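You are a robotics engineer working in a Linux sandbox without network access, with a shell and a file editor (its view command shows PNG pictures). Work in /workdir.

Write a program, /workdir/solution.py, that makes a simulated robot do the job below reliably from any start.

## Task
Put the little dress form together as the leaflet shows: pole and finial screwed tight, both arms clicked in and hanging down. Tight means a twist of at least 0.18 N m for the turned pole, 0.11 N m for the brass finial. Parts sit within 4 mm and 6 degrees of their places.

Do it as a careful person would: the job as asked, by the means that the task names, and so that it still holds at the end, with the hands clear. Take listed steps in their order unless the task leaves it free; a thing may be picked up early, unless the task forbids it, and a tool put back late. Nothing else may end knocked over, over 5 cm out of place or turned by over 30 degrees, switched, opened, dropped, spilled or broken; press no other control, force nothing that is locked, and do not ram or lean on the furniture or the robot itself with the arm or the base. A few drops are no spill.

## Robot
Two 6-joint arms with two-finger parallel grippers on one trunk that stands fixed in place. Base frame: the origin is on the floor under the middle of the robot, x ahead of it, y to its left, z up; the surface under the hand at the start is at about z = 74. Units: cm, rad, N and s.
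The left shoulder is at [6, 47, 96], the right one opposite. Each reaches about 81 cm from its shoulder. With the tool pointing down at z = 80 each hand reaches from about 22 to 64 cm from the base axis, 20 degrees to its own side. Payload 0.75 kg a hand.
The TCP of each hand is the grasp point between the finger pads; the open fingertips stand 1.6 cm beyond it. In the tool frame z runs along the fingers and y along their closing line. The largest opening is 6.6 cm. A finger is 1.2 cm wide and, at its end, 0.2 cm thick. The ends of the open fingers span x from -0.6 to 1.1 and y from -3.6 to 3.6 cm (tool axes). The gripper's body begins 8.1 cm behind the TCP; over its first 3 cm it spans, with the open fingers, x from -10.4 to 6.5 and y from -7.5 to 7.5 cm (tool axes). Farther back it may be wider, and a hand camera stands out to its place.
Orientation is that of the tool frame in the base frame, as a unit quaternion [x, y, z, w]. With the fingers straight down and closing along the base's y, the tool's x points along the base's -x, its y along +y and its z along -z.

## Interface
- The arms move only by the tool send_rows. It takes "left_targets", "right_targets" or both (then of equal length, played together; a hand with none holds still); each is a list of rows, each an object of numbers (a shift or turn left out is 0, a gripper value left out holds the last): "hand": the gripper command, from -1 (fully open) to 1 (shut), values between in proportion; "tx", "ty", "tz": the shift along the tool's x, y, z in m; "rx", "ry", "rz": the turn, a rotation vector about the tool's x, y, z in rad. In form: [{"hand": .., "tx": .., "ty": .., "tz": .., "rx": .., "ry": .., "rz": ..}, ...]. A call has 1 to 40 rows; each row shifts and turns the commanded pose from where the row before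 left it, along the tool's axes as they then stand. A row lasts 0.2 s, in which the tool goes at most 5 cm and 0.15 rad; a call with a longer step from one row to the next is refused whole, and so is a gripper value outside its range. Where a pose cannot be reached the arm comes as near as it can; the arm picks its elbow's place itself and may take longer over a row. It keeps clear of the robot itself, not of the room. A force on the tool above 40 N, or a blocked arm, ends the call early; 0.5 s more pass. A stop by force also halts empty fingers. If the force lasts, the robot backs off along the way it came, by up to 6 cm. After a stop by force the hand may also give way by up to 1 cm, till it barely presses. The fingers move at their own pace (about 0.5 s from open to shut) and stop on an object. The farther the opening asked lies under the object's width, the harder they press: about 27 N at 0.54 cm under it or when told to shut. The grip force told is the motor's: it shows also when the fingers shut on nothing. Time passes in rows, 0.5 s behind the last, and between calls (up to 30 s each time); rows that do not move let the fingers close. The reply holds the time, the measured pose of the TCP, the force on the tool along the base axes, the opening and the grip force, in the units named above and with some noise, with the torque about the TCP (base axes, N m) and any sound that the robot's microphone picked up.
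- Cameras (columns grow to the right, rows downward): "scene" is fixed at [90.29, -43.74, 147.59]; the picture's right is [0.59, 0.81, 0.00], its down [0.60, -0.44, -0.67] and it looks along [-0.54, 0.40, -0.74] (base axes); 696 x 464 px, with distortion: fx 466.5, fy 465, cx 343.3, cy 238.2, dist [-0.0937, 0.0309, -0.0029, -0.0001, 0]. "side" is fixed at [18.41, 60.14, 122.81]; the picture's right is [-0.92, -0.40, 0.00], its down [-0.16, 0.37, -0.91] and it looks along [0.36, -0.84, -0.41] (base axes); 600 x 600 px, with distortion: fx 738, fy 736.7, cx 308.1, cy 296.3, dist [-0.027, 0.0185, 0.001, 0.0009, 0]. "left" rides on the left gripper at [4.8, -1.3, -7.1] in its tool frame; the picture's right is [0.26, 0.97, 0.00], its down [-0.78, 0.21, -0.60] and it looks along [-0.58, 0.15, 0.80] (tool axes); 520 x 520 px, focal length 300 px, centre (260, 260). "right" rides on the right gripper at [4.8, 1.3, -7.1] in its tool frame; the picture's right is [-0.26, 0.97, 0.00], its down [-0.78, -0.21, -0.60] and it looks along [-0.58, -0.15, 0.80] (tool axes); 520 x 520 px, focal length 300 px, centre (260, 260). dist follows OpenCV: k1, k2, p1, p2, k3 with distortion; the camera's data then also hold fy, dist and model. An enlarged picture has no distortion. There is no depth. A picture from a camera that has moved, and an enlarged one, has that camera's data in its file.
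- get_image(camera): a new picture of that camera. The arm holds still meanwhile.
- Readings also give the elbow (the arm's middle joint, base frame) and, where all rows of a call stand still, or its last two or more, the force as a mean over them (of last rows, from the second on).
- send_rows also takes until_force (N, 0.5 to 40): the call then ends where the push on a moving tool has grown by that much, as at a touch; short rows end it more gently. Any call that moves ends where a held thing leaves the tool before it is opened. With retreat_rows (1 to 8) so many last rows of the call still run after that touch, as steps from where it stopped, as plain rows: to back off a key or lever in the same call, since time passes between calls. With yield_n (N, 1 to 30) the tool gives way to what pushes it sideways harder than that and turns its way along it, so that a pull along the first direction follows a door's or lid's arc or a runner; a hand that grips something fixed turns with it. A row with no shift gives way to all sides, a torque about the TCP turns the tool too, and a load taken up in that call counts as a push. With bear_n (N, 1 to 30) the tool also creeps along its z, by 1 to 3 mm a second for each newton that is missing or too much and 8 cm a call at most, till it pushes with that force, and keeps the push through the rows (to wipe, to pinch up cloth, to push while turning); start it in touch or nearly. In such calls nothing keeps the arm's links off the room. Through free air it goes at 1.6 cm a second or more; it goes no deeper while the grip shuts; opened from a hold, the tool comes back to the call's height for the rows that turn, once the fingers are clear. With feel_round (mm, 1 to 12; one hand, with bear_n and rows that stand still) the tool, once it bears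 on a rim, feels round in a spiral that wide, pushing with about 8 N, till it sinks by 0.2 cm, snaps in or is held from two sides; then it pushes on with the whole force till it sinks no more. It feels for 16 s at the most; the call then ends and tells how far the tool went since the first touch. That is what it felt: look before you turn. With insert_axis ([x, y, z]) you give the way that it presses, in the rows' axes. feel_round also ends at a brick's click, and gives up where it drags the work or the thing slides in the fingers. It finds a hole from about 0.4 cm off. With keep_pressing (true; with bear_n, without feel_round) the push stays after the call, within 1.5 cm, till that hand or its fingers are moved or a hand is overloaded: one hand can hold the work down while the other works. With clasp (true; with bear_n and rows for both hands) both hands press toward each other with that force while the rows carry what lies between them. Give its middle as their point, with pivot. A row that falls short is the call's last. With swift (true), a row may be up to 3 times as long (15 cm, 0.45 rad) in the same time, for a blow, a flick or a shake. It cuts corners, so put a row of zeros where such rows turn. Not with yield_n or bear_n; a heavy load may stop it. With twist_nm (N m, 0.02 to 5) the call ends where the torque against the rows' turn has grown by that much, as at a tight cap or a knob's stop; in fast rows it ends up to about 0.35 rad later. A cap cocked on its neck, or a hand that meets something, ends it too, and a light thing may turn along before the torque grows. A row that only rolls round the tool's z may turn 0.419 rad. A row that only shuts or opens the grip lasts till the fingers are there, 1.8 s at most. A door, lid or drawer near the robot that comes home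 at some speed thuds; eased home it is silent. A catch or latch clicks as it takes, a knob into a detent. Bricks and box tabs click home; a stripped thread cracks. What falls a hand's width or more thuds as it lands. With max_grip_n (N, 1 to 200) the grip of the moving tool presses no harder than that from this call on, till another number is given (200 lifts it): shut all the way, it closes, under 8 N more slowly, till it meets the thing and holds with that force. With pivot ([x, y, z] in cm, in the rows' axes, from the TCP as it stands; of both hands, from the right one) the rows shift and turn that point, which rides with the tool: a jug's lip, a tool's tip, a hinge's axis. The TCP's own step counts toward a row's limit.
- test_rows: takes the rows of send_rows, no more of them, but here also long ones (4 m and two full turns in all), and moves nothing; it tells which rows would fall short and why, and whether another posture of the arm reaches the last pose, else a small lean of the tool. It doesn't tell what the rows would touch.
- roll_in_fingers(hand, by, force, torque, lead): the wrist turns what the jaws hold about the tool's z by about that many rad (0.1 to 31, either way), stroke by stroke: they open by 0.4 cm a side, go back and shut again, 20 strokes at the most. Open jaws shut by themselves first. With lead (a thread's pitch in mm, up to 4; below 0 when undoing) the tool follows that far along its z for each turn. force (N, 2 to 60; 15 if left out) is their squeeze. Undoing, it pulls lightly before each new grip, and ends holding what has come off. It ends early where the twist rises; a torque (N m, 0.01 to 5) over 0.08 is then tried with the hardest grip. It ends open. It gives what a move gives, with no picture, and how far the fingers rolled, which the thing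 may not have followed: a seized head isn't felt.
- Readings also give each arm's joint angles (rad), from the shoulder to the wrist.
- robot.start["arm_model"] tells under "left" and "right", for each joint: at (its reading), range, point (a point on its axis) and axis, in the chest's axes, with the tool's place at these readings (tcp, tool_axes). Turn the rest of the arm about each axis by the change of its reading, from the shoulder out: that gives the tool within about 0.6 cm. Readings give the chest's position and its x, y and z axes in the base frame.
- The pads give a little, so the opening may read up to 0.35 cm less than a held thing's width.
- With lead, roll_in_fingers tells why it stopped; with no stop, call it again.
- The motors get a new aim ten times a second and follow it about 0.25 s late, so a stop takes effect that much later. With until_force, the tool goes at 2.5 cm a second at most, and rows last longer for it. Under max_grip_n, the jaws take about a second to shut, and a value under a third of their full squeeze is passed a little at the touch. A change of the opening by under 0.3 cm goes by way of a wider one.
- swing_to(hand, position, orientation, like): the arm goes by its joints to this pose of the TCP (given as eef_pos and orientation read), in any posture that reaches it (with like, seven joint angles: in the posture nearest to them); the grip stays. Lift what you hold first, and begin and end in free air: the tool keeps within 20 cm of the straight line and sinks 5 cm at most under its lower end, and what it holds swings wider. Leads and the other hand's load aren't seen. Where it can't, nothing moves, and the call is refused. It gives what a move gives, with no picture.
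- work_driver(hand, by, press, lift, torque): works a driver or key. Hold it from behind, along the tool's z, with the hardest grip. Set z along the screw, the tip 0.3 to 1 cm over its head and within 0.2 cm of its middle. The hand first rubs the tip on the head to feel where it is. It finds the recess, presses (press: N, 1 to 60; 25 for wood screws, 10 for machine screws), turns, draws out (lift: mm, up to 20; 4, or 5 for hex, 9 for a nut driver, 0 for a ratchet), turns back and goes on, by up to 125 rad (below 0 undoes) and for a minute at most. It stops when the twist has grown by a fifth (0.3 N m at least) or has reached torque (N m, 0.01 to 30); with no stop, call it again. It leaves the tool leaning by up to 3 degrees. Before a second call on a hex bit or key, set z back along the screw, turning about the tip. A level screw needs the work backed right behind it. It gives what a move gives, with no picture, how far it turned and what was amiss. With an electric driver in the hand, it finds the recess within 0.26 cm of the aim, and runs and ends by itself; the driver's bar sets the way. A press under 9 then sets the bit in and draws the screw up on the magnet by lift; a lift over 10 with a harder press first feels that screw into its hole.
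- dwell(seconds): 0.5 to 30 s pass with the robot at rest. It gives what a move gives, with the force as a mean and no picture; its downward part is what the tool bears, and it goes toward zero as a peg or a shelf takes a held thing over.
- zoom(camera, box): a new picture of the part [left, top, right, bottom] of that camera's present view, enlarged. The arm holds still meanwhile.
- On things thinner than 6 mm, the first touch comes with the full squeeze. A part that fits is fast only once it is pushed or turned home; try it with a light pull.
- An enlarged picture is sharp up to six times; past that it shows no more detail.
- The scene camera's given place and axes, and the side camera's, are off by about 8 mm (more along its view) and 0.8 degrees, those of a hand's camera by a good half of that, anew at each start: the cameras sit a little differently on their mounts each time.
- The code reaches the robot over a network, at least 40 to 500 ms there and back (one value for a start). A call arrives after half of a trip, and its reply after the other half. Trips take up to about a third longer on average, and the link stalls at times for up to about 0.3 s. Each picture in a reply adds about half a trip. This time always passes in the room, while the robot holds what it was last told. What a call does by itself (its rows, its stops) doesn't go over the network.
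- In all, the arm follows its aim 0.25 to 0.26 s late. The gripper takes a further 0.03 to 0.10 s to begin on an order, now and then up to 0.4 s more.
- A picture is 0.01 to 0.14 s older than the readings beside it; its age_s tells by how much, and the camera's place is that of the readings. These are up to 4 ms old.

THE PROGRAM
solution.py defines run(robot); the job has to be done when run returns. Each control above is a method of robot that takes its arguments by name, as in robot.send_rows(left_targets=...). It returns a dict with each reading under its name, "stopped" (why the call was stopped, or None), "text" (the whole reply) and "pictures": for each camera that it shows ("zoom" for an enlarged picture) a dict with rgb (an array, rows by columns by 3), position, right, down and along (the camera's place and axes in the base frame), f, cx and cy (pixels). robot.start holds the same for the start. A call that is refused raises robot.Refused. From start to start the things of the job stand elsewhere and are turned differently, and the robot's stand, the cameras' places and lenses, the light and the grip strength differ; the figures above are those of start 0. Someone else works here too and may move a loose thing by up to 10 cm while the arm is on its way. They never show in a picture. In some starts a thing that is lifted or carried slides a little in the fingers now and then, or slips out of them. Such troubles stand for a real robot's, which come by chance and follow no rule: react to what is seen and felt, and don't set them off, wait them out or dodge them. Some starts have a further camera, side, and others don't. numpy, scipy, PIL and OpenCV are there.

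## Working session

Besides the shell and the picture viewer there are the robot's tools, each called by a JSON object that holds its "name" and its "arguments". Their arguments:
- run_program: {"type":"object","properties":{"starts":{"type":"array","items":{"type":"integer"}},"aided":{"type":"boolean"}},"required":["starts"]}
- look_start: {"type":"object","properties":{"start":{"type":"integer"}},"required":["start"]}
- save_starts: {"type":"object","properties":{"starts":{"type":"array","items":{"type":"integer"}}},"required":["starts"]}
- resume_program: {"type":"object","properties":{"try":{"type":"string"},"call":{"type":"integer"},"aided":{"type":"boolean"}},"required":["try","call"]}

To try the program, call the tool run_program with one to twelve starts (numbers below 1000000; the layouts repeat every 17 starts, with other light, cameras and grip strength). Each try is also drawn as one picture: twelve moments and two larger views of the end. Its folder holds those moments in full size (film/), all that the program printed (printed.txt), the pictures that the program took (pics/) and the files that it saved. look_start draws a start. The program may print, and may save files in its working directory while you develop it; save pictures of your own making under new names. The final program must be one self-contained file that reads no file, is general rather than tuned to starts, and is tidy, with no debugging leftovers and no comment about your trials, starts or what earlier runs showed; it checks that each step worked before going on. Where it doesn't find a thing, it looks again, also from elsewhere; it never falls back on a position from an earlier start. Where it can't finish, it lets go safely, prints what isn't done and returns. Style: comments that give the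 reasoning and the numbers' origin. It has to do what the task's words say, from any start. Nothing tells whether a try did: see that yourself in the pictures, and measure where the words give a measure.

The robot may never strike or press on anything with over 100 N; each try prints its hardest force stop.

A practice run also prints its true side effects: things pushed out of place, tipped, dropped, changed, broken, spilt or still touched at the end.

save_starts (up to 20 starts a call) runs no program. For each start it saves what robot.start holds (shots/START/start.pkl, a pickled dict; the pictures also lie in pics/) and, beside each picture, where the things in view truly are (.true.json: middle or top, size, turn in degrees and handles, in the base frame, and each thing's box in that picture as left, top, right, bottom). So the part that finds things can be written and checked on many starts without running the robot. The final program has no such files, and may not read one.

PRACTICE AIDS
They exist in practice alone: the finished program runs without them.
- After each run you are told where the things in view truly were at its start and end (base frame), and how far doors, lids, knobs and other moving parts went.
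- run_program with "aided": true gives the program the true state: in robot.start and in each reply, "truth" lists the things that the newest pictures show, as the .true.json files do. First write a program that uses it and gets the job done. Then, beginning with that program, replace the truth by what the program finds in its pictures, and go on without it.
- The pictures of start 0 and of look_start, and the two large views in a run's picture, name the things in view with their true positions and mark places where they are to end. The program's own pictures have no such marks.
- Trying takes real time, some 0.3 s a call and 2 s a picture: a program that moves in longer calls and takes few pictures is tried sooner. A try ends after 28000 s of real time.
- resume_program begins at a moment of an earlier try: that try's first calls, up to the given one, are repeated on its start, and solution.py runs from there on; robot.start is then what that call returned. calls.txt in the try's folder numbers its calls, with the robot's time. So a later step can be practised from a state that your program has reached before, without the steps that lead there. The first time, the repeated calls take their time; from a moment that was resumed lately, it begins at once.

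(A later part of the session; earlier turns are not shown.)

View /tmp/s.png

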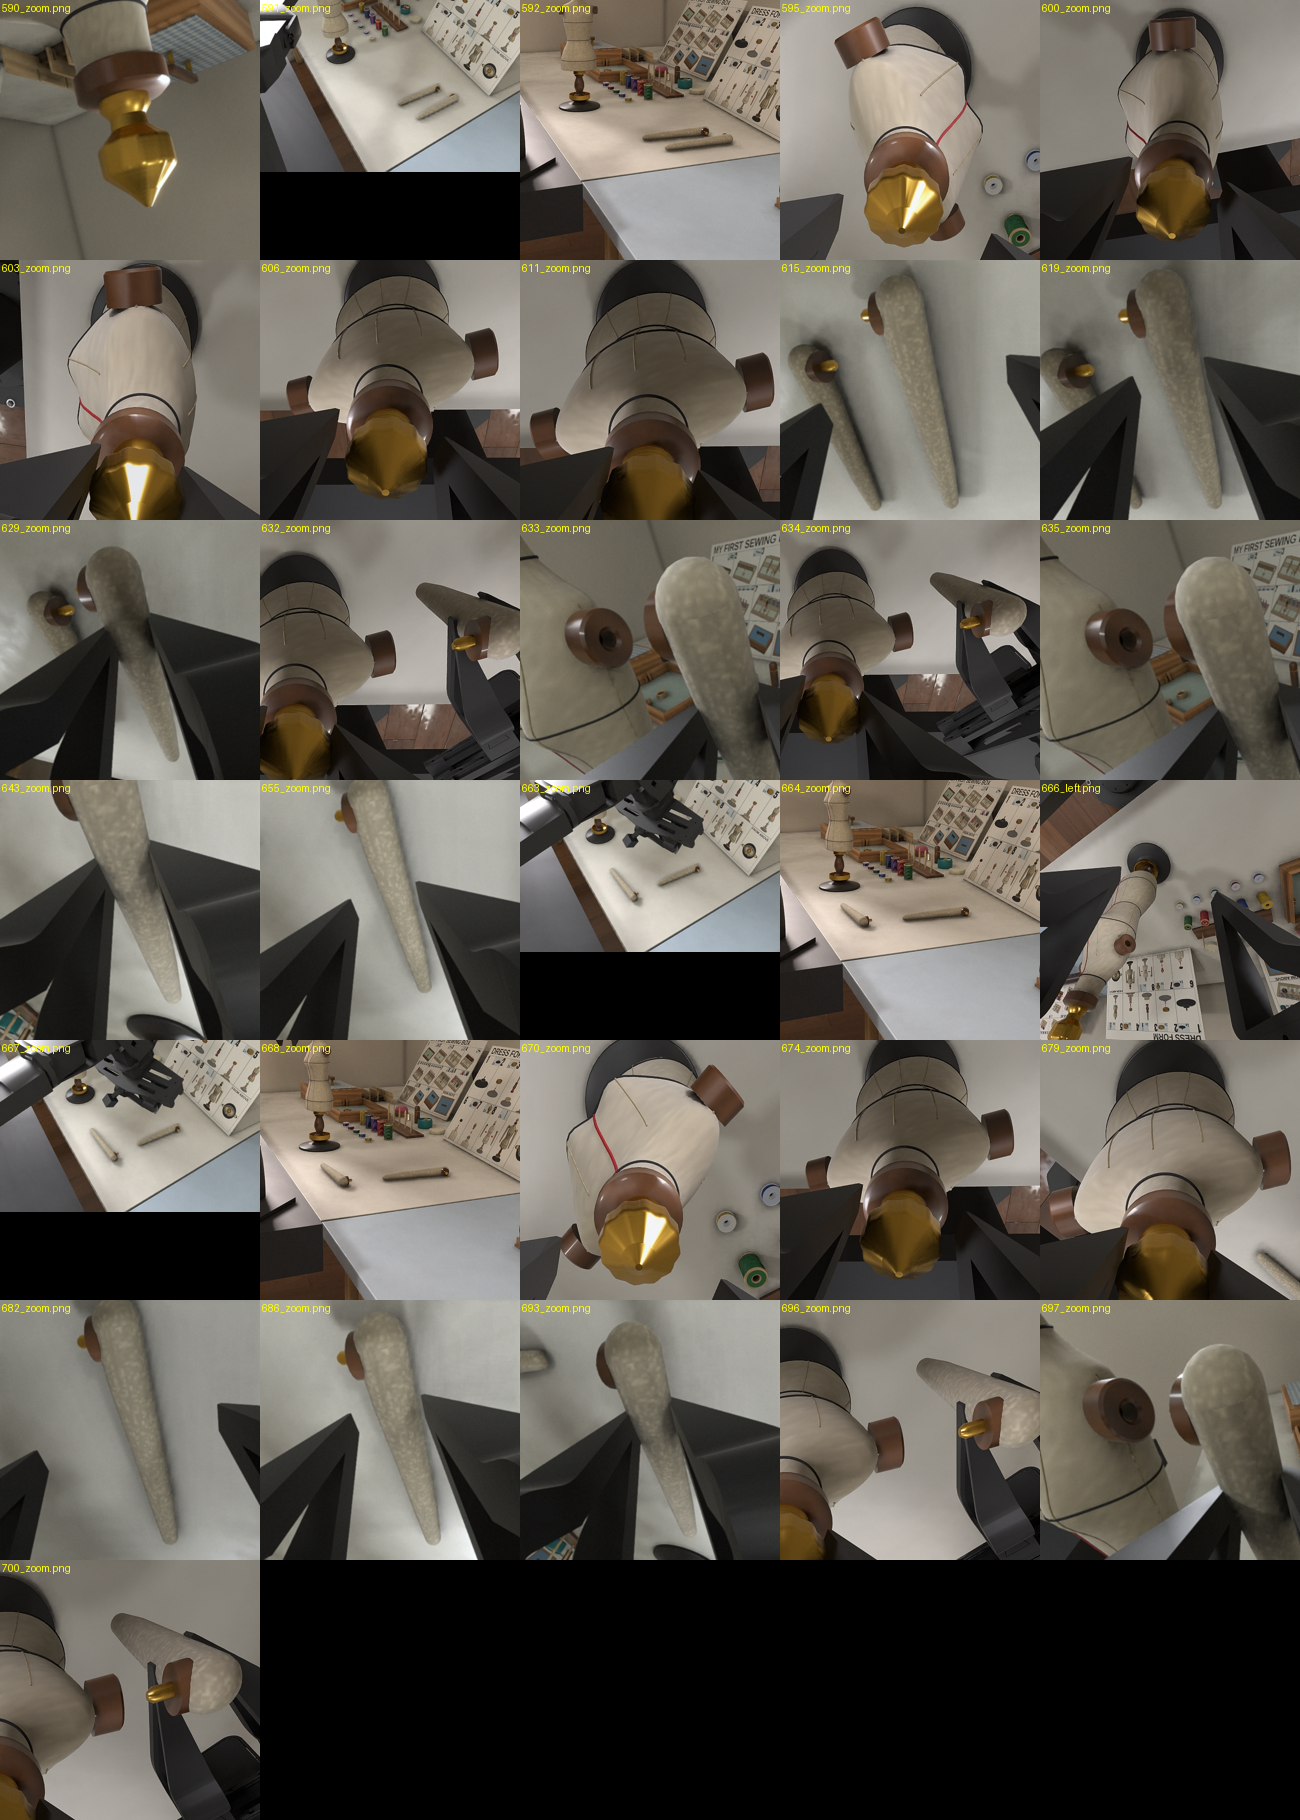

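```bash
cd /workdir; sed -n 1,520p solution.py
```

```text
"""Put the little dress form together, in the leaflet's order.

The parts are found by fitting their known shapes to the edges in the pictures. The fingertips lie
millimetres and degrees from where they are read, far more than a stud or a peg allows, so one Kalman
filter learns the arms' errors and the cameras' mounts along with the parts' poses, and each part is
watched onto its seat by the other hand's camera. Every step is checked by sight or by feel; one that
has gone wrong raises Trouble and is tried again after a look round.

The file runs from geometry and vision through the arms and their skills to the job itself, at the end.
"""
import functools
import heapq
import itertools
import re
from collections import namedtuple

import cv2
import numpy as np
from scipy.spatial import ConvexHull
from scipy.spatial.transform import Rotation


# ---------------------------------------------------------------------------------------------
# Geometry and kinematics. Poses are 4x4 matrices, lengths cm, angles rad.
# ---------------------------------------------------------------------------------------------
UP = np.array([0.0, 0.0, 1.0])
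DEG = np.pi / 180
TABLE_Z = 74.0


def unit(v):
    v = np.asarray(v, float)
    return v / (np.linalg.norm(v, axis=-1, keepdims=True) + 1e-12)


def about(axis, angle):
    """Rotation matrices about coordinate axis 0, 1 or 2; angle may be an array."""
    angle = np.asarray(angle, float)
    i, j = (axis + 1) % 3, (axis + 2) % 3
    R = np.zeros(angle.shape + (3, 3))
    R[..., axis, axis] = 1
    R[..., i, i] = R[..., j, j] = np.cos(angle)
    R[..., j, i] = np.sin(angle)
    R[..., i, j] = -np.sin(angle)
    return R


def turn(vector):
    return cv2.Rodrigues(np.asarray(vector, float))[0]


def turn_of(R):
    return Rotation.from_matrix(R).as_rotvec()


def turn_between(a, b):
    """The smallest rotation that takes direction a to direction b."""
    axis = np.cross(a, b)
    return turn(unit(axis) * np.arctan2(np.linalg.norm(axis), np.dot(a, b)))


def angle_between(a, b):
    return np.arctan2(np.linalg.norm(np.cross(a, b)), np.dot(a, b))


def heading(v):
    return np.arctan2(v[1], v[0])


def level(azimuth):
    return np.array([np.cos(azimuth), np.sin(azimuth), 0.0])


def frame(p=(0, 0, 0), R=np.eye(3)):
    T = np.zeros(np.shape(R)[:-2] + (4, 4))
    T[..., :3, :3], T[..., :3, 3], T[..., 3, 3] = R, p, 1
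    return T


def inverse(T):
    return frame(-T[:3, 3] @ T[:3, :3], T[:3, :3].T)


def carry(T, points):
    """Points given in frame T, expressed in T's parent frame."""
    return np.asarray(points, float) @ T[:3, :3].T + T[:3, 3]


def shifted(T, shift):
    return frame(T[:3, 3] + shift, T[:3, :3])


def nudged(T, twist):
    """T shifted by twist[:3] and turned about its own origin by twist[3:], in parent axes."""
    return frame(T[:3, 3] + twist[:3], turn(twist[3:]) @ T[:3, :3])


def twist_between(A, B):
    return np.r_[B[:3, 3] - A[:3, 3], turn_of(B[:3, :3] @ A[:3, :3].T)]


def screws(axes, origin, point):
    """Twists (as columns) at `point` for unit shifts along, then turns about, three axes."""
    return np.block([[axes, np.cross(axes.T, point - origin).T], [np.zeros((3, 3)), axes]])


# Link lengths as robot.start["arm_model"] gives them. The upper arm is cranked (30 by 6 cm).
UPPER_ARM, CRANK, FOREARM, HAND = 30.587, 0.1959, 30.004, 19.975
TOOL_AXES = np.array([[0, 0, 1.0], [0, 1, 0], [-1, 0, 0]])
SHOULDER = {"left": np.array([6, 47, 96.0]), "right": np.array([6, -47, 96.0])}
MIRROR = {"left": np.array([-1, 1, 1, -1, 1, -1.0]), "right": np.ones(6)}
JOINT_LOW = np.array([-3.054, -1.815, 0.035, -3.054, -1.832, -3.054])
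JOINT_HIGH = np.array([3.054, 1.221, 3.106, 3.054, 2.199, 3.054])


def chain(shoulder, q):
    """Tool pose, elbow, wrist and the six joint axes; q may be a stack of postures."""
    q = np.moveaxis(np.asarray(q, float), -1, 0)
    waist = about(2, q[0])
    elbow = shoulder + (waist @ about(1, q[1] + CRANK))[..., 2] * UPPER_ARM
    forearm = waist @ about(1, q[1] + q[2] - np.pi / 2)
    wrist = elbow + forearm[..., 0] * FOREARM
    rolled = forearm @ about(0, q[3])
    R = rolled @ about(1, q[4]) @ about(0, q[5]) @ TOOL_AXES
    axes = [waist[..., 2], waist[..., 1], waist[..., 1], forearm[..., 0], rolled[..., 1], R[..., 2]]
    return frame(wrist + R[..., 2] * HAND, R), elbow, wrist, axes


def jacobian(shoulder, q, point=None):
    T, elbow, wrist, axes = chain(shoulder, q)
    point = T[:3, 3] if point is None else point
    origins = np.array([shoulder, shoulder, elbow, wrist, wrist, wrist])
    return np.vstack([np.cross(axes, point - origins).T, np.transpose(axes)])


def solve_arm(shoulder, T):
    """Both elbow-up postures (wrist bent down, wrist bent up) for a tool pose, or none."""
    R = T[:3, :3]
    w = T[:3, 3] - R[:, 2] * HAND - shoulder
    d = np.linalg.norm(w)
    if not 5 < d < UPPER_ARM + FOREARM:
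        return []
    q0 = heading(w)
    q1 = (np.arctan2(np.hypot(w[0], w[1]), w[2]) - CRANK
          - np.arccos((UPPER_ARM ** 2 + d * d - FOREARM ** 2) / (2 * UPPER_ARM * d)))
    q2 = np.pi + CRANK - np.arccos((UPPER_ARM ** 2 + FOREARM ** 2 - d * d) / (2 * UPPER_ARM * FOREARM))
    M = (about(2, q0) @ about(1, q1 + q2 - np.pi / 2)).T @ R @ TOOL_AXES.T
    bend = np.arccos(np.clip(M[0, 0], -1, 1))
    return [np.array([q0, q1, q2, np.arctan2(s * M[1, 0], -s * M[2, 0]), s * bend,
                      np.arctan2(s * M[0, 1], s * M[0, 2])]) for s in (1, -1)]


def tool_axes(azimuth, pitch=0.0, roll=0.0):
    """Fingers leaning from straight down toward `azimuth`; at roll 0 the camera trails below."""
    return about(2, azimuth) @ about(1, np.pi / 2 - pitch) @ about(0, roll) @ TOOL_AXES


# ---------------------------------------------------------------------------------------------
# Solids: what edges they show to a camera and what they hide
# ---------------------------------------------------------------------------------------------
OUTLINE, CREASE, TAPE = 0, 1, 2


def section_terms(phi):
    """Terms of a cross-section's radius. The last is the torso's bust, on the -y side."""
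    off_front = np.abs((phi + 1.5 * np.pi) % (2 * np.pi) - np.pi)
    return np.stack([np.ones_like(phi), np.sin(phi), np.cos(2 * phi), np.sin(3 * phi),
                     np.cos(4 * phi), np.exp(-((off_front - 0.42) / 0.33) ** 2)], -1)


class Lathe:
    """A solid round its z axis. Profile rows run up the outside and down a bore:
    (height, kind of edge there, radius, further terms of an unround section)."""
    CELLS = 50  # per cm, in the table that tells inside from outside

    def __init__(self, colour, profile, pose=np.eye(4)):
        self.colour, self.pose = colour, pose
        rows = np.array([list(row) + [0] * (8 - len(row)) for row in profile], float)
        self.z, self.kind, self.radius = rows[:, 0], rows[:, 1], rows[:, 2:]
        self.round = not self.radius[:, 1:].any()
        self.floor = self.z.min() - 0.1
        corners = np.c_[self.radius[:, 0], self.z - self.floor] * self.CELLS
        table = np.zeros(corners.max(0).astype(int)[::-1] + 8, np.uint8)
        corners[self.radius[:, 0] == 0, 0] = -5
        cv2.fillPoly(table, [np.round(corners * 16).astype(np.int32)], 1, shift=4)
        # Shrunk a little, so that a point on the surface does not hide itself.
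        self.inside = cv2.erode(table, np.ones((5, 5), np.uint8))
        self.middle = UP * (self.z.min() + self.z.max()) / 2
        self.reach = np.hypot(np.abs(self.radius).sum(1), self.z - self.middle[2]).max()
        self.run = np.r_[0, np.cumsum(np.hypot(np.diff(self.z), np.diff(self.radius[:, 0])))]

    def surface(self, k, phi):
        """Point, tangent round the axis and tangent along the profile at row k (fractional)."""
        i = np.clip(k.astype(int), 0, len(self.z) - 2)
        rise, growth = np.diff(self.z)[i], np.diff(self.radius, axis=0)[i]
        terms = self.radius[i] + growth * (k - i)[:, None]
        if self.round:
            r, r_phi, r_k = terms[:, 0], 0 * k, growth[:, 0]
        else:
            basis = section_terms(phi)
            r, r_k = (terms * basis).sum(1), (growth * basis).sum(1)
            r_phi = ((terms * section_terms(phi + 1e-3)).sum(1) - r) / 1e-3
        c, s = np.cos(phi), np.sin(phi)
        return (np.c_[r * c, r * s, self.z[i] + rise * (k - i)],
                np.c_[r_phi * c - r * s, r_phi * s + r * c, 0 * k], np.c_[r_k * c, r_k * s, rise])

    def facing(self, k, phi, eye):
        point, round_axis, along = self.surface(k, phi)
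        return (unit(np.cross(round_axis, along)) * unit(eye - point)).sum(1)

    def edge_spots(self, eye, gap):
        """(k, phi, kind, runs along the profile) of edges seen from eye, about gap apart."""
        last = len(self.z) - 1
        rings = [i for i in range(last) if self.radius[i, 0] > 0]
        counts = [max(8, int(2 * np.pi * self.radius[i, 0] / gap)) for i in rings]
        k = np.repeat(rings, counts).astype(float)
        phi = np.concatenate([(np.arange(n) + i % 2 / 2) * 2 * np.pi / n for i, n in zip(rings, counts)])
        below, above = (self.facing((k + d) % last, phi, eye) for d in (-1e-3, 1e-3))
        kind = np.where(below * above < 0, OUTLINE, self.kind[k.astype(int)])
        shown = (below * above < 0) | ((kind > 0) & (np.minimum(below, above) > 0.25 * (kind == TAPE)))
        # Between the rings the outline lies where the surface turns away from the eye.
        steps = np.interp(np.arange(gap / 2, self.run[-1], gap), self.run, np.arange(last + 1))
        around = np.linspace(0, 2 * np.pi, 37)
        f = self.facing(np.repeat(steps, 37), np.tile(around, len(steps)), eye).reshape(-1, 37)
        i, j = np.nonzero(f[:, :-1] * f[:, 1:] < 0)
        limb = around[j] + around[1] * f[i, j] / (f[i, j] - f[i, j + 1])
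        return (np.r_[k[shown], steps[i]], np.r_[phi[shown], limb], np.r_[kind[shown], 0 * i],
                np.r_[np.zeros(shown.sum(), bool), np.ones(len(i), bool)])

    def edges(self, eye, gap):
        k, phi, kind, lengthwise = self.edge_spots(carry(inverse(self.pose), eye), gap)
        point, round_axis, along = self.surface(k, phi)
        tangent = unit(np.where(lengthwise[:, None], along, round_axis))
        return carry(self.pose, point), tangent @ self.pose[:3, :3].T, kind

    def skin(self, eye, count=60):
        """Points spread over the side that faces the eye."""
        fine = np.linspace(0, len(self.z) - 1, 200)
        area = np.cumsum(np.gradient(np.interp(fine, np.arange(len(self.z)), self.run))
                         * np.interp(fine, np.arange(len(self.z)), self.radius[:, 0]) + 1e-9)
        k = np.interp((np.arange(count) + 0.5) / count * area[-1], area, fine)
        phi = np.arange(count) * 2.39996  # the golden angle spreads them evenly
        front = self.facing(k, phi, carry(inverse(self.pose), eye)) > 0.35
        return carry(self.pose, self.surface(k[front], phi[front])[0])

    def hides(self, points, eye):
        back = inverse(self.pose)
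        points, eye = carry(back, points), carry(back, eye)
        ray = unit(eye - points)
        nearest = ((self.middle - points) * ray).sum(1)
        half = np.sqrt(np.maximum(self.reach ** 2 + nearest ** 2 - ((self.middle - points) ** 2).sum(1), 0))
        start = np.maximum(nearest - half, 0.03)
        end = np.minimum(nearest + half, np.linalg.norm(eye - points, axis=1))
        hit = end > start
        if hit.any():
            t = start[hit, None] + (end - start)[hit, None] * np.linspace(0, 1, 50) ** 1.5
            x, y, z = np.moveaxis(points[hit, None] + ray[hit, None] * t[..., None], -1, 0)
            r = np.hypot(x, y)
            if not self.round:
                terms = np.stack([np.interp(z, self.z[1:-1], c[1:-1]) for c in self.radius.T], -1)
                r *= terms[..., 0] / (terms * section_terms(np.arctan2(y, x))).sum(-1)
            rows, columns = self.inside.shape
            hit[hit] = self.inside[np.clip(np.rint((z - self.floor) * self.CELLS).astype(int), 0, rows - 1),
                                   np.minimum(np.rint(r * self.CELLS).astype(int), columns - 1)].any(1)
        return hit


class Block:
    """A convex solid given by its corners."""

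    def __init__(self, corners):
        self.corners = np.array(corners, float)
        hull = ConvexHull(self.corners)
        self.planes = np.unique(hull.equations.round(4), axis=0)
        ridges = {tuple(sorted(pair)) for face in hull.simplices for pair in itertools.combinations(face, 2)}
        self.shell = np.vstack([np.linspace(a, b, int(np.linalg.norm(a - b) / 2.5) + 2)
                                for a, b in self.corners[np.array(list(ridges))]])
        self.shell = np.unique(self.shell.round(2), axis=0)

    def distance(self, points):
        """A lower bound of the distance from the solid; negative inside."""
        return (points @ self.planes[:, :3].T + self.planes[:, 3]).max(-1)

    def hides(self, points, eye, margin=0.08):
        a = points @ self.planes[:, :3].T + self.planes[:, 3] - margin
        b = self.planes[:, :3] @ eye + self.planes[:, 3] - margin
        crossing = a / np.where(a == b, 1, a - b)
        enter, leave = np.where(a > 0, crossing, 0).max(1), np.where(b > 0, crossing, 1).min(1)
        return (enter < leave) & ~((a > 0) & (b > 0)).any(1)


def box(x, y, z):
    return Block(list(itertools.product(x, y, z)))


def hidden(points, eye, screens):
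    """Which points lie behind one of the screens, each a (pose, solids) pair."""
    out = np.zeros(len(points), bool)
    for pose, solids in screens:
        back = inverse(pose)
        local, local_eye = carry(back, points), carry(back, eye)
        for solid in solids:
            if not out.all():
                out[~out] = solid.hides(local[~out], local_eye)
    return out


# The parts, measured from enlarged pictures. Each has its origin in the middle of its underside,
# but for the padded arm: its origin is where the peg leaves the washer, the peg runs along x.
FOOT = [Lathe("iron", [(0, 0, 0), (0, 0, 5.484), (0.402, 0, 5.476), (0.512, 0, 5.405), (1.27, 0, 2.697),
                       (1.851, 0, 1.715), (2.2, 1, 1.7), (2.2, 0, 0)]),
        Lathe("steel", [(2.2, 0, 0), (2.2, 1, 0.29), (3.864, 0, 0.29), (4, 0, 0.19), (4, 0, 0)])]
DISH = [Lathe("brass", [(0, 0, 0.39), (0, 0, 2.362), (0.308, 0, 2.781), (1.42, 1, 2.784), (1.42, 1, 2.634),
                        (0.632, 1, 2.536), (0.424, 1, 0.339), (0, 0, 0.39)])]
POLE = [Lathe("wood", [(0, 0, 0), (0, 0, 1.368), (0.6, 0, 1.38), (1.12, 0, 0.9), (1.618, 0, 0.891),
                       (2.889, 0, 1.304), (3.593, 0, 1.283), (4.238, 0, 1.235), (5.212, 0, 0.906),
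                       (5.86, 0, 0.79), (6.15, 0, 1.17), (6.45, 1, 1.19), (6.5, 0, 0)]),
        Lathe("steel", [(6.5, 0, 0), (6.5, 1, 0.5), (12.178, 0, 0.495), (12.6, 0, 0.294), (12.6, 0, 0)])]
COLLAR = [Lathe("brass", [(0, 0, 0.55), (0, 0, 1.354), (0.14, 0, 1.51), (1.221, 1, 1.504), (1.375, 1, 1.356),
                          (1.38, 1, 0.62), (1.271, 1, 0.54), (0, 0, 0.55)])]
CAP = [Lathe("wood", [(0, 0, 0.3), (0, 0, 1.374), (0.136, 0, 1.527), (0.854, 0, 1.532), (0.998, 0, 1.163),
                      (1.004, 1, 0.279), (0, 0, 0.3)])]
FINIAL = [Lathe("brass", [(0, 0, 0), (0, 0, 0.831), (0.237, 0, 0.848), (0.633, 0, 0.601), (0.993, 0, 0.638),
                          (1.42, 0, 1.136), (2.337, 0, 1.206), (3.063, 0, 0.515), (3.584, 0, 0.102), (3.6, 0, 0)])]
SOCKET = np.array([5.0, 0.1, 15.48])  # mouth of the hole in the shoulder on the torso's +x side
TORSO = [Lathe("linen", [(0, 0, 0), (0, 0, 3.83, 0.08, 0.58, 0, 0.07), (1.2, 0, 3.95, 0.1, 0.6, 0, 0.07),
                         (2.56, 2, 4.03, 0.12, 0.61, 0.01, 0.07), (4.2, 0, 3.62, 0.13, 0.58, 0, 0.06),
                         (6.0, 0, 3.03, 0.08, 0.48, 0, 0.06), (7.72, 2, 2.59, 0, 0.35, 0, 0.04),
                         (9.4, 0, 2.77, -0.06, 0.37, 0, 0.04), (11, 0, 3.07, -0.17, 0.42, -0.05, 0, 0.22),
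                         (12.46, 2, 3.31, -0.2, 0.53, -0.07, 0.03, 0.75), (14, 0, 3.25, -0.24, 0.61, 0, 0, 0.09),
                         (15.6, 0, 2.92, 0.03, 0.88, 0.09, 0.11), (16.8, 0, 2.5, 0.25, 1.01, 0.13, 0.26),
                         (17.6, 0, 1.87, 0.15, 0.55, 0.08, 0.08), (18.38, 2, 1.4, 0.1, 0.01),
                         (20, 1, 1.31, 0, 0.01), (20, 0, 0)]),
         Lathe("brass", [(20, 0, 0), (20, 1, 0.235), (21.81, 0, 0.235), (21.9, 0, 0.16), (21.9, 0, 0)])]
TORSO += [Lathe("wood", [(3.6, 0, 0.31), (3.92, 0, 1.045), (4.92, 1, 1.05), (5, 0, 0.97), (5, 0, 0.44),
                         (4.87, 1, 0.31), (3.6, 0, 0.31)], frame(SOCKET * [0, 1, 1], about(1, s * np.pi / 2)))
          for s in (1, -1)]
ARM = [Lathe("linen", [(-14.55, 0, 0), (-14.52, 0, 0.22), (-14.3, 0, 0.5), (-13.84, 0, 0.63), (-7, 0, 0.87),
                       (0, 0, 1.08), (0.51, 0, 0.95), (0.82, 0, 0.69), (1, 0, 0.3), (1, 0, 0)],
             frame((-1.11, 0, 0.4), about(1, 0.074))),
       Lathe("wood", [(-0.6, 0, 0), (-0.6, 0, 0.95), (0, 1, 0.95), (0, 0, 0)], frame(R=about(1, np.pi / 2))),
       Lathe("brass", [(0, 0, 0), (0, 1, 0.295), (0.74, 0, 0.29), (0.98, 0, 0.15), (0.98, 0, 0)],
             frame(R=about(1, np.pi / 2)))]


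# ---------------------------------------------------------------------------------------------
# Pictures: fitting a known shape to the edges in one picture
# ---------------------------------------------------------------------------------------------
def camera_pose(picture):
    u, _, vt = np.linalg.svd(np.c_[picture["right"], picture["down"], picture["along"]])
    return frame(picture["position"], u @ vt)


class View:
    """A picture without distortion and the best present guess at its camera's pose."""

    def __init__(self, picture):
        self.rgb = np.ascontiguousarray(picture["rgb"])
        self.pose = camera_pose(picture)
        self.focal = float(picture["f"])
        self.centre = np.array([picture["cx"], picture["cy"]]) - 0.5  # pixel centres count from 0
        if picture.get("dist") is not None:
            given, wanted = (np.array([[self.focal, 0, self.centre[0]], [0, fy, self.centre[1]], [0, 0, 1]])
                             for fy in (picture["fy"], self.focal))
            self.rgb = cv2.undistort(self.rgb, given, np.array(picture["dist"], float), None, wanted)
        self.size = np.array(self.rgb.shape[1::-1])
        tone = self.tone()
        self.light = tone.sum(2)
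        # Many views are kept at a time, so the slopes are stored as short integers, in thousandths.
        self.slope = [np.rint(cv2.Sobel(tone, cv2.CV_32F, i, 1 - i, scale=1000 / 8)).astype(np.int16) for i in (1, 0)]
        self.grain = max(float(np.median(np.linalg.norm(self.slope[0][::4, ::4] / 1000, axis=2))), 0.04)

    def tone(self):
        """The root evens out the grain between dark and bright areas."""
        return np.sqrt(cv2.GaussianBlur(self.rgb.astype(np.float32), (0, 0), 0.7) + 4)

    def slopes(self, window=np.s_[:, :]):
        return [slope[window] / np.float32(1000) for slope in self.slope]

    @property
    def eye(self):
        return self.pose[:3, 3]

    def project(self, points):
        local = (np.asarray(points, float) - self.eye) @ self.pose[:3, :3]
        return local[..., :2] / np.maximum(local[..., 2:], 1e-3) * self.focal + self.centre

    def shows(self, points, screens=()):
        pixel = self.project(points)
        seen = ((pixel > 3) & (pixel < self.size - 4)).all(1)
        seen[seen] = ~hidden(points[seen], self.eye, screens)
        return seen

    def pixel_rates(self, points, origin):
        """How the points' pixels move with a twist about origin: shape (n, 2, 6)."""
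        R = self.pose[:3, :3]
        local = (points - self.eye) @ R
        by_shift = (R.T[:2] - (local[:, :2] / local[:, 2:])[..., None] * R[:, 2]) \
            * (self.focal / local[:, 2])[:, None, None]
        return np.concatenate([by_shift, np.cross((points - origin)[:, None], by_shift)], 2)

    def edge_maps(self, scale=1.0, window=np.s_[:, :]):
        """For each of eight directions of the normal, how clearly an edge runs near each pixel."""
        gx, gy = self.slopes(window)
        xx, xy, yy = (gx * gx).sum(2), (gx * gy).sum(2), (gy * gy).sum(2)
        for c, s, _ in map(level, np.arange(8) * np.pi / 8):
            across = c * c * xx + 2 * c * s * xy + s * s * yy
            power = np.maximum(across - 3 * (xx + yy - across), 0)
            support = cv2.dilate((power / (power + (4 * self.grain) ** 2)).astype(np.float32), np.ones((3, 3)))
            support = cv2.resize(support, None, fx=scale, fy=scale, interpolation=cv2.INTER_AREA)
            yield cv2.GaussianBlur(support, (0, 0), 0.8)

    def edge_strength(self, pixel, normal, kind, reach, tape_px):
        """Strength of an edge (or of a dark line) in half-pixel steps along each normal."""
        steps = np.arange(-reach, reach + 0.1, 0.5)
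        tangent = normal[:, ::-1] * [-1, 1]

        def sample(image, rows=slice(None), offset=0.0):
            line = pixel[rows, None] + normal[rows, None] * (steps + offset)[:, None]
            return sum(cv2.remap(image, (line + d * tangent[rows, None]).astype(np.float32), None, cv2.INTER_LINEAR,
                                 borderMode=cv2.BORDER_REPLICATE) / np.float32(3) for d in (-1.5, 0, 1.5))

        gx, gy = (sample(slope) / 1000 for slope in self.slope)
        across, along = (((gx * d[:, :1, None] + gy * d[:, 1:, None]) ** 2).sum(2) for d in (normal, tangent))
        strength = np.sqrt(np.maximum(across - 3 * along, 0))
        tape = kind == TAPE
        if tape.any():
            one, middle, other = (sample(self.light, tape, d) for d in (-tape_px, 0, tape_px))
            strength[tape] = np.maximum(np.minimum(one, other) - middle, 0) / 4
        return steps, strength


class Edges:
    """The edges that a shape at `pose` would show in a view; without screens, also beyond its rim."""

    def __init__(self, view, solids, pose, screens, spacing=5):
        distance = np.linalg.norm(pose[:3, 3] - view.eye)
        self.px_per_cm = view.focal / distance
        eye = carry(inverse(pose), view.eye)
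        gap = max(spacing / self.px_per_cm, 0.08)
        found = [solid.edges(eye, gap) for solid in solids]
        points, tangent, kind = map(np.concatenate, zip(*found))
        stuffed = np.repeat([solid.colour == "linen" for solid in solids], [len(f[0]) for f in found])
        own = ~hidden(points, eye, [(np.eye(4), solids)])
        seen = own.copy()
        if screens is not None:
            seen[own] = view.shows(carry(pose, points[own]), screens)
        self.share = seen.sum() / max(own.sum(), 1)
        self.points, self.tangent, self.kind = points[seen], tangent[seen], kind[seen]
        # The shapes are good to about 0.12 mm, stuffed ones to 0.4 mm. Such an error runs on
        # along an edge for 1 and 2.5 cm, so the points there share it.
        self.blur = np.where(stuffed[seen], 0.04, 0.012) * view.focal / np.linalg.norm(self.points - eye, axis=1)
        self.shared_variance = self.blur ** 2 * np.maximum(np.where(stuffed[seen], 2.5, 1) / gap, 1)

    def pixels(self, view, pose):
        pixel = view.project(carry(pose, self.points))
        tangent = unit(view.project(carry(pose, self.points + 0.01 * self.tangent)) - pixel)
        return pixel, tangent[:, ::-1] * [1, -1]

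    def peaks(self, view, pose, reach):
        """Pixels, normals, and for each the offsets and weights of the edges found nearby."""
        pixel, normal = self.pixels(view, pose)
        steps, s = view.edge_strength(pixel, normal, self.kind, reach, max(2.0, 0.12 * self.px_per_cm))
        a, b, c = s[:, :-2], s[:, 1:-1], s[:, 2:]
        peak = (b > a) & (b >= c)
        offset = steps[1:-1] + peak * 0.25 * (a - c) / np.minimum(a - 2 * b + c, -1e-6)
        # Clear of the grain counts most; among clear edges the stronger one is preferred.
        weight = peak * b ** 4 / (b ** 4 + (2.2 * view.grain) ** 4) * (0.5 + 0.5 * b / (b + 0.5))
        return pixel, normal, offset, weight


def direction_of(normal):
    return np.rint(np.arctan2(normal[:, 1], normal[:, 0]) / np.pi * 8).astype(int) % 8


def nearest_edge(offset, weight, now, width):
    """Soft choice among the edges near each point: their mean offset and the trust in it."""
    pull = weight * np.exp(-0.5 * ((offset - now[:, None]) / width[:, None]) ** 2)
    total = pull.sum(1)
    return (pull * offset).sum(1) / (total + 1e-9), total / (total + 0.15)


def best_shift(view, pixel, normal, kind, spread):
    """The shift in the picture, within the 2x2 covariance `spread`, that lays most edges."""
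    reach = min(3.2 * np.sqrt(np.linalg.eigvalsh(spread)[-1]), 200)
    scale = min(1.0, 30 / reach)
    n = int(reach * scale) + 1
    low, high = np.floor(pixel.min(0) - reach - 4).astype(int), np.ceil(pixel.max(0) + reach + 4).astype(int)
    low, high = np.maximum(low, 0), np.minimum(high, view.size)
    direction = direction_of(normal)
    cells = np.rint((pixel - low + 0.5) * scale - 0.5).astype(int) + 2
    votes = np.zeros((2 * n + 1, 2 * n + 1))
    for d, support in enumerate(view.edge_maps(scale, np.s_[low[1]:high[1], low[0]:high[0]])):
        support = np.pad(support, n + 2)
        for x, y in cells[direction == d]:
            votes += support[y:y + 2 * n + 1, x:x + 2 * n + 1]
    shifts = np.stack(np.meshgrid(np.arange(-n, n + 1), np.arange(-n, n + 1)), -1) / scale
    unlikely = ((shifts @ np.linalg.inv(spread + np.eye(2))) * shifts).sum(-1)
    return shifts.reshape(-1, 2)[np.argmax(votes / len(kind) - 0.006 * unlikely)], 1 / scale


class Fit:
    """A shape fitted to a view, starting from a guess whose twist has covariance `prior`."""
    PIXEL_SD = 1.0  # neighbouring edge points share their errors, so each counts for little

    def __init__(self, view, solids, guess, prior, screens):
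        self.pose, self.support, self.share, self.count = guess, 0.0, 0.0, 0
        edges = Edges(view, solids, guess, screens)
        self.share = edges.share
        if len(edges.points) < 10:
            return
        stiffness = np.linalg.inv(prior + 1e-10 * np.eye(6))
        rates = view.pixel_rates(carry(guess, edges.points), guess[:3, 3])
        mean = rates.mean(0)
        spread = mean @ prior @ mean.T
        width = np.sqrt(np.einsum("nij,jk,nik->", rates, prior, rates) / len(rates))
        if width > 3:
            shift, cell = best_shift(view, *edges.pixels(view, guess), edges.kind, spread)
            gain = prior @ mean.T @ np.linalg.inv(spread + 0.25 * np.eye(2))
            self.pose = nudged(guess, gain @ shift)
```

```bash
cd /workdir; grep -n -i -E "trial|earlier|\bruns?\b|\bstarts?\b|practice|debug|todo|measured|showed|seen in|observed|found that|tuned" solution.py | cut -c1-170; grep -n "print(" solution.py; grep -n "^import\|^from" solution.py
```

```text
9:The file runs from geometry and vision through the arms and their skills to the job itself, at the end.
107:# Link lengths as robot.start["arm_model"] gives them. The upper arm is cranked (30 by 6 cm).
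172:    """A solid round its z axis. Profile rows run up the outside and down a bore:
190:        self.run = np.r_[0, np.cumsum(np.hypot(np.diff(self.z), np.diff(self.radius[:, 0])))]
212:        """(k, phi, kind, runs along the profile) of edges seen from eye, about gap apart."""
222:        steps = np.interp(np.arange(gap / 2, self.run[-1], gap), self.run, np.arange(last + 1))
239:        area = np.cumsum(np.gradient(np.interp(fine, np.arange(len(self.z)), self.run))
252:        start = np.maximum(nearest - half, 0.03)
254:        hit = end > start
256:            t = start[hit, None] + (end - start)[hit, None] * np.linspace(0, 1, 50) ** 1.5
308:# The parts, measured from enlarged pictures. Each has its origin in the middle of its underside,
309:# but for the padded arm: its origin is where the peg leaves the washer, the peg runs along x.
403:        """For each of eight directions of the normal, how clearly an edge runs near each pixel."""
450:        # The shapes are good to about 0.12 mm, stuffed ones to 0.4 mm. Such an error runs on
768:        """Start afresh at this pose in the room, from now on riding on parent."""
793:        self.robot, self.start, self.sounds = robot, robot.start, []
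843:        self.name, self.lens = name, View(robot.start["pictures"][name])
853:    (measured by reversing each joint) and trails by half of that while it moves. So commands lead
864:        self.read(robot.start)
869:        self.mount = inverse(self.read_pose) @ camera_pose(robot.start["pictures"][side])
934:        """Run through the postures of path, a row each, then put the commands back into the
936:        start = q = self.joints
943:                commands.append(start + way * self.BAND / 2)
947:        stuck = np.abs(self.joints - start) < self.GRAIN
996:        start, path = self.pose, [self.joints]
997:        twist = twist_between(start, goal)
1000:            path.append(self.posture(nudged(start, twist * i / count), path[-1]))
1087:        for k in np.interp(np.linspace(0, solid.run[-1], int(solid.run[-1] / gap) + 2), solid.run, rows):
1205:    def tipped_between(self, hand, start, end):
1206:        tools = hand.linkage.tool(np.linspace(start, end, 7))
1387:        start, floor = hand.joints, self.floor
1389:        ends = hand.linkage.tool(np.array([start, goal]))
1390:        at_ends = self.clearances(hand, [start, goal], gap, floor=floor)
1400:            if roomy(line[1:]).min() < min(roomy(start), 0):
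1414:        if free(start, goal):
1416:        outs, ins = [start], [goal]
1472:                      for name, picture in robot.start["pictures"].items() if name not in SHOULDER]
1580:        """Take a picture of these parts, or of these points on them, and tell which showed.
1682:        made anew from each round's best fits, so that all start from the same outline. A part is
1692:        """Look at a loose part that is about to be gripped, and tell whether it showed. It may lie
2036:        start, end = hand.linkage.tool(np.array(move.taking[:2]))[:, :3, 3]
2037:        lifted = shifted(hand.pose, end - start)
2038:        if np.linalg.norm(end[:2] - start[:2]) > 1:
2662:        runs = [ROLLS[list(run)] for ok, run in itertools.groupby(range(len(ROLLS)), free.__getitem__) if ok]
2663:        run = max(runs, key=len, default=[])
2664:        if len(run) < 6:
2666:        return run[0], run[-1]
2761:            start = np.clip(view - turning, low, high)
2764:            self.regrip(holder, self.finial, start, 18)
2765:            turned = np.clip(start + turning, low, high) - holder.joints[5]
2999:def run(robot):
2976:                    print(f"Step {name}: {trouble}.")
2987:                    print(f"While letting go: {trouble}.")
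2994:        print("Not done:", "; ".join(left))
2996:        print("The dress form is together.")
11:import functools
12:import heapq
13:import itertools
14:import re
15:from collections import namedtuple
17:import cv2
18:import numpy as np
19:from scipy.spatial import ConvexHull
20:from scipy.spatial.transform import Rotation
```

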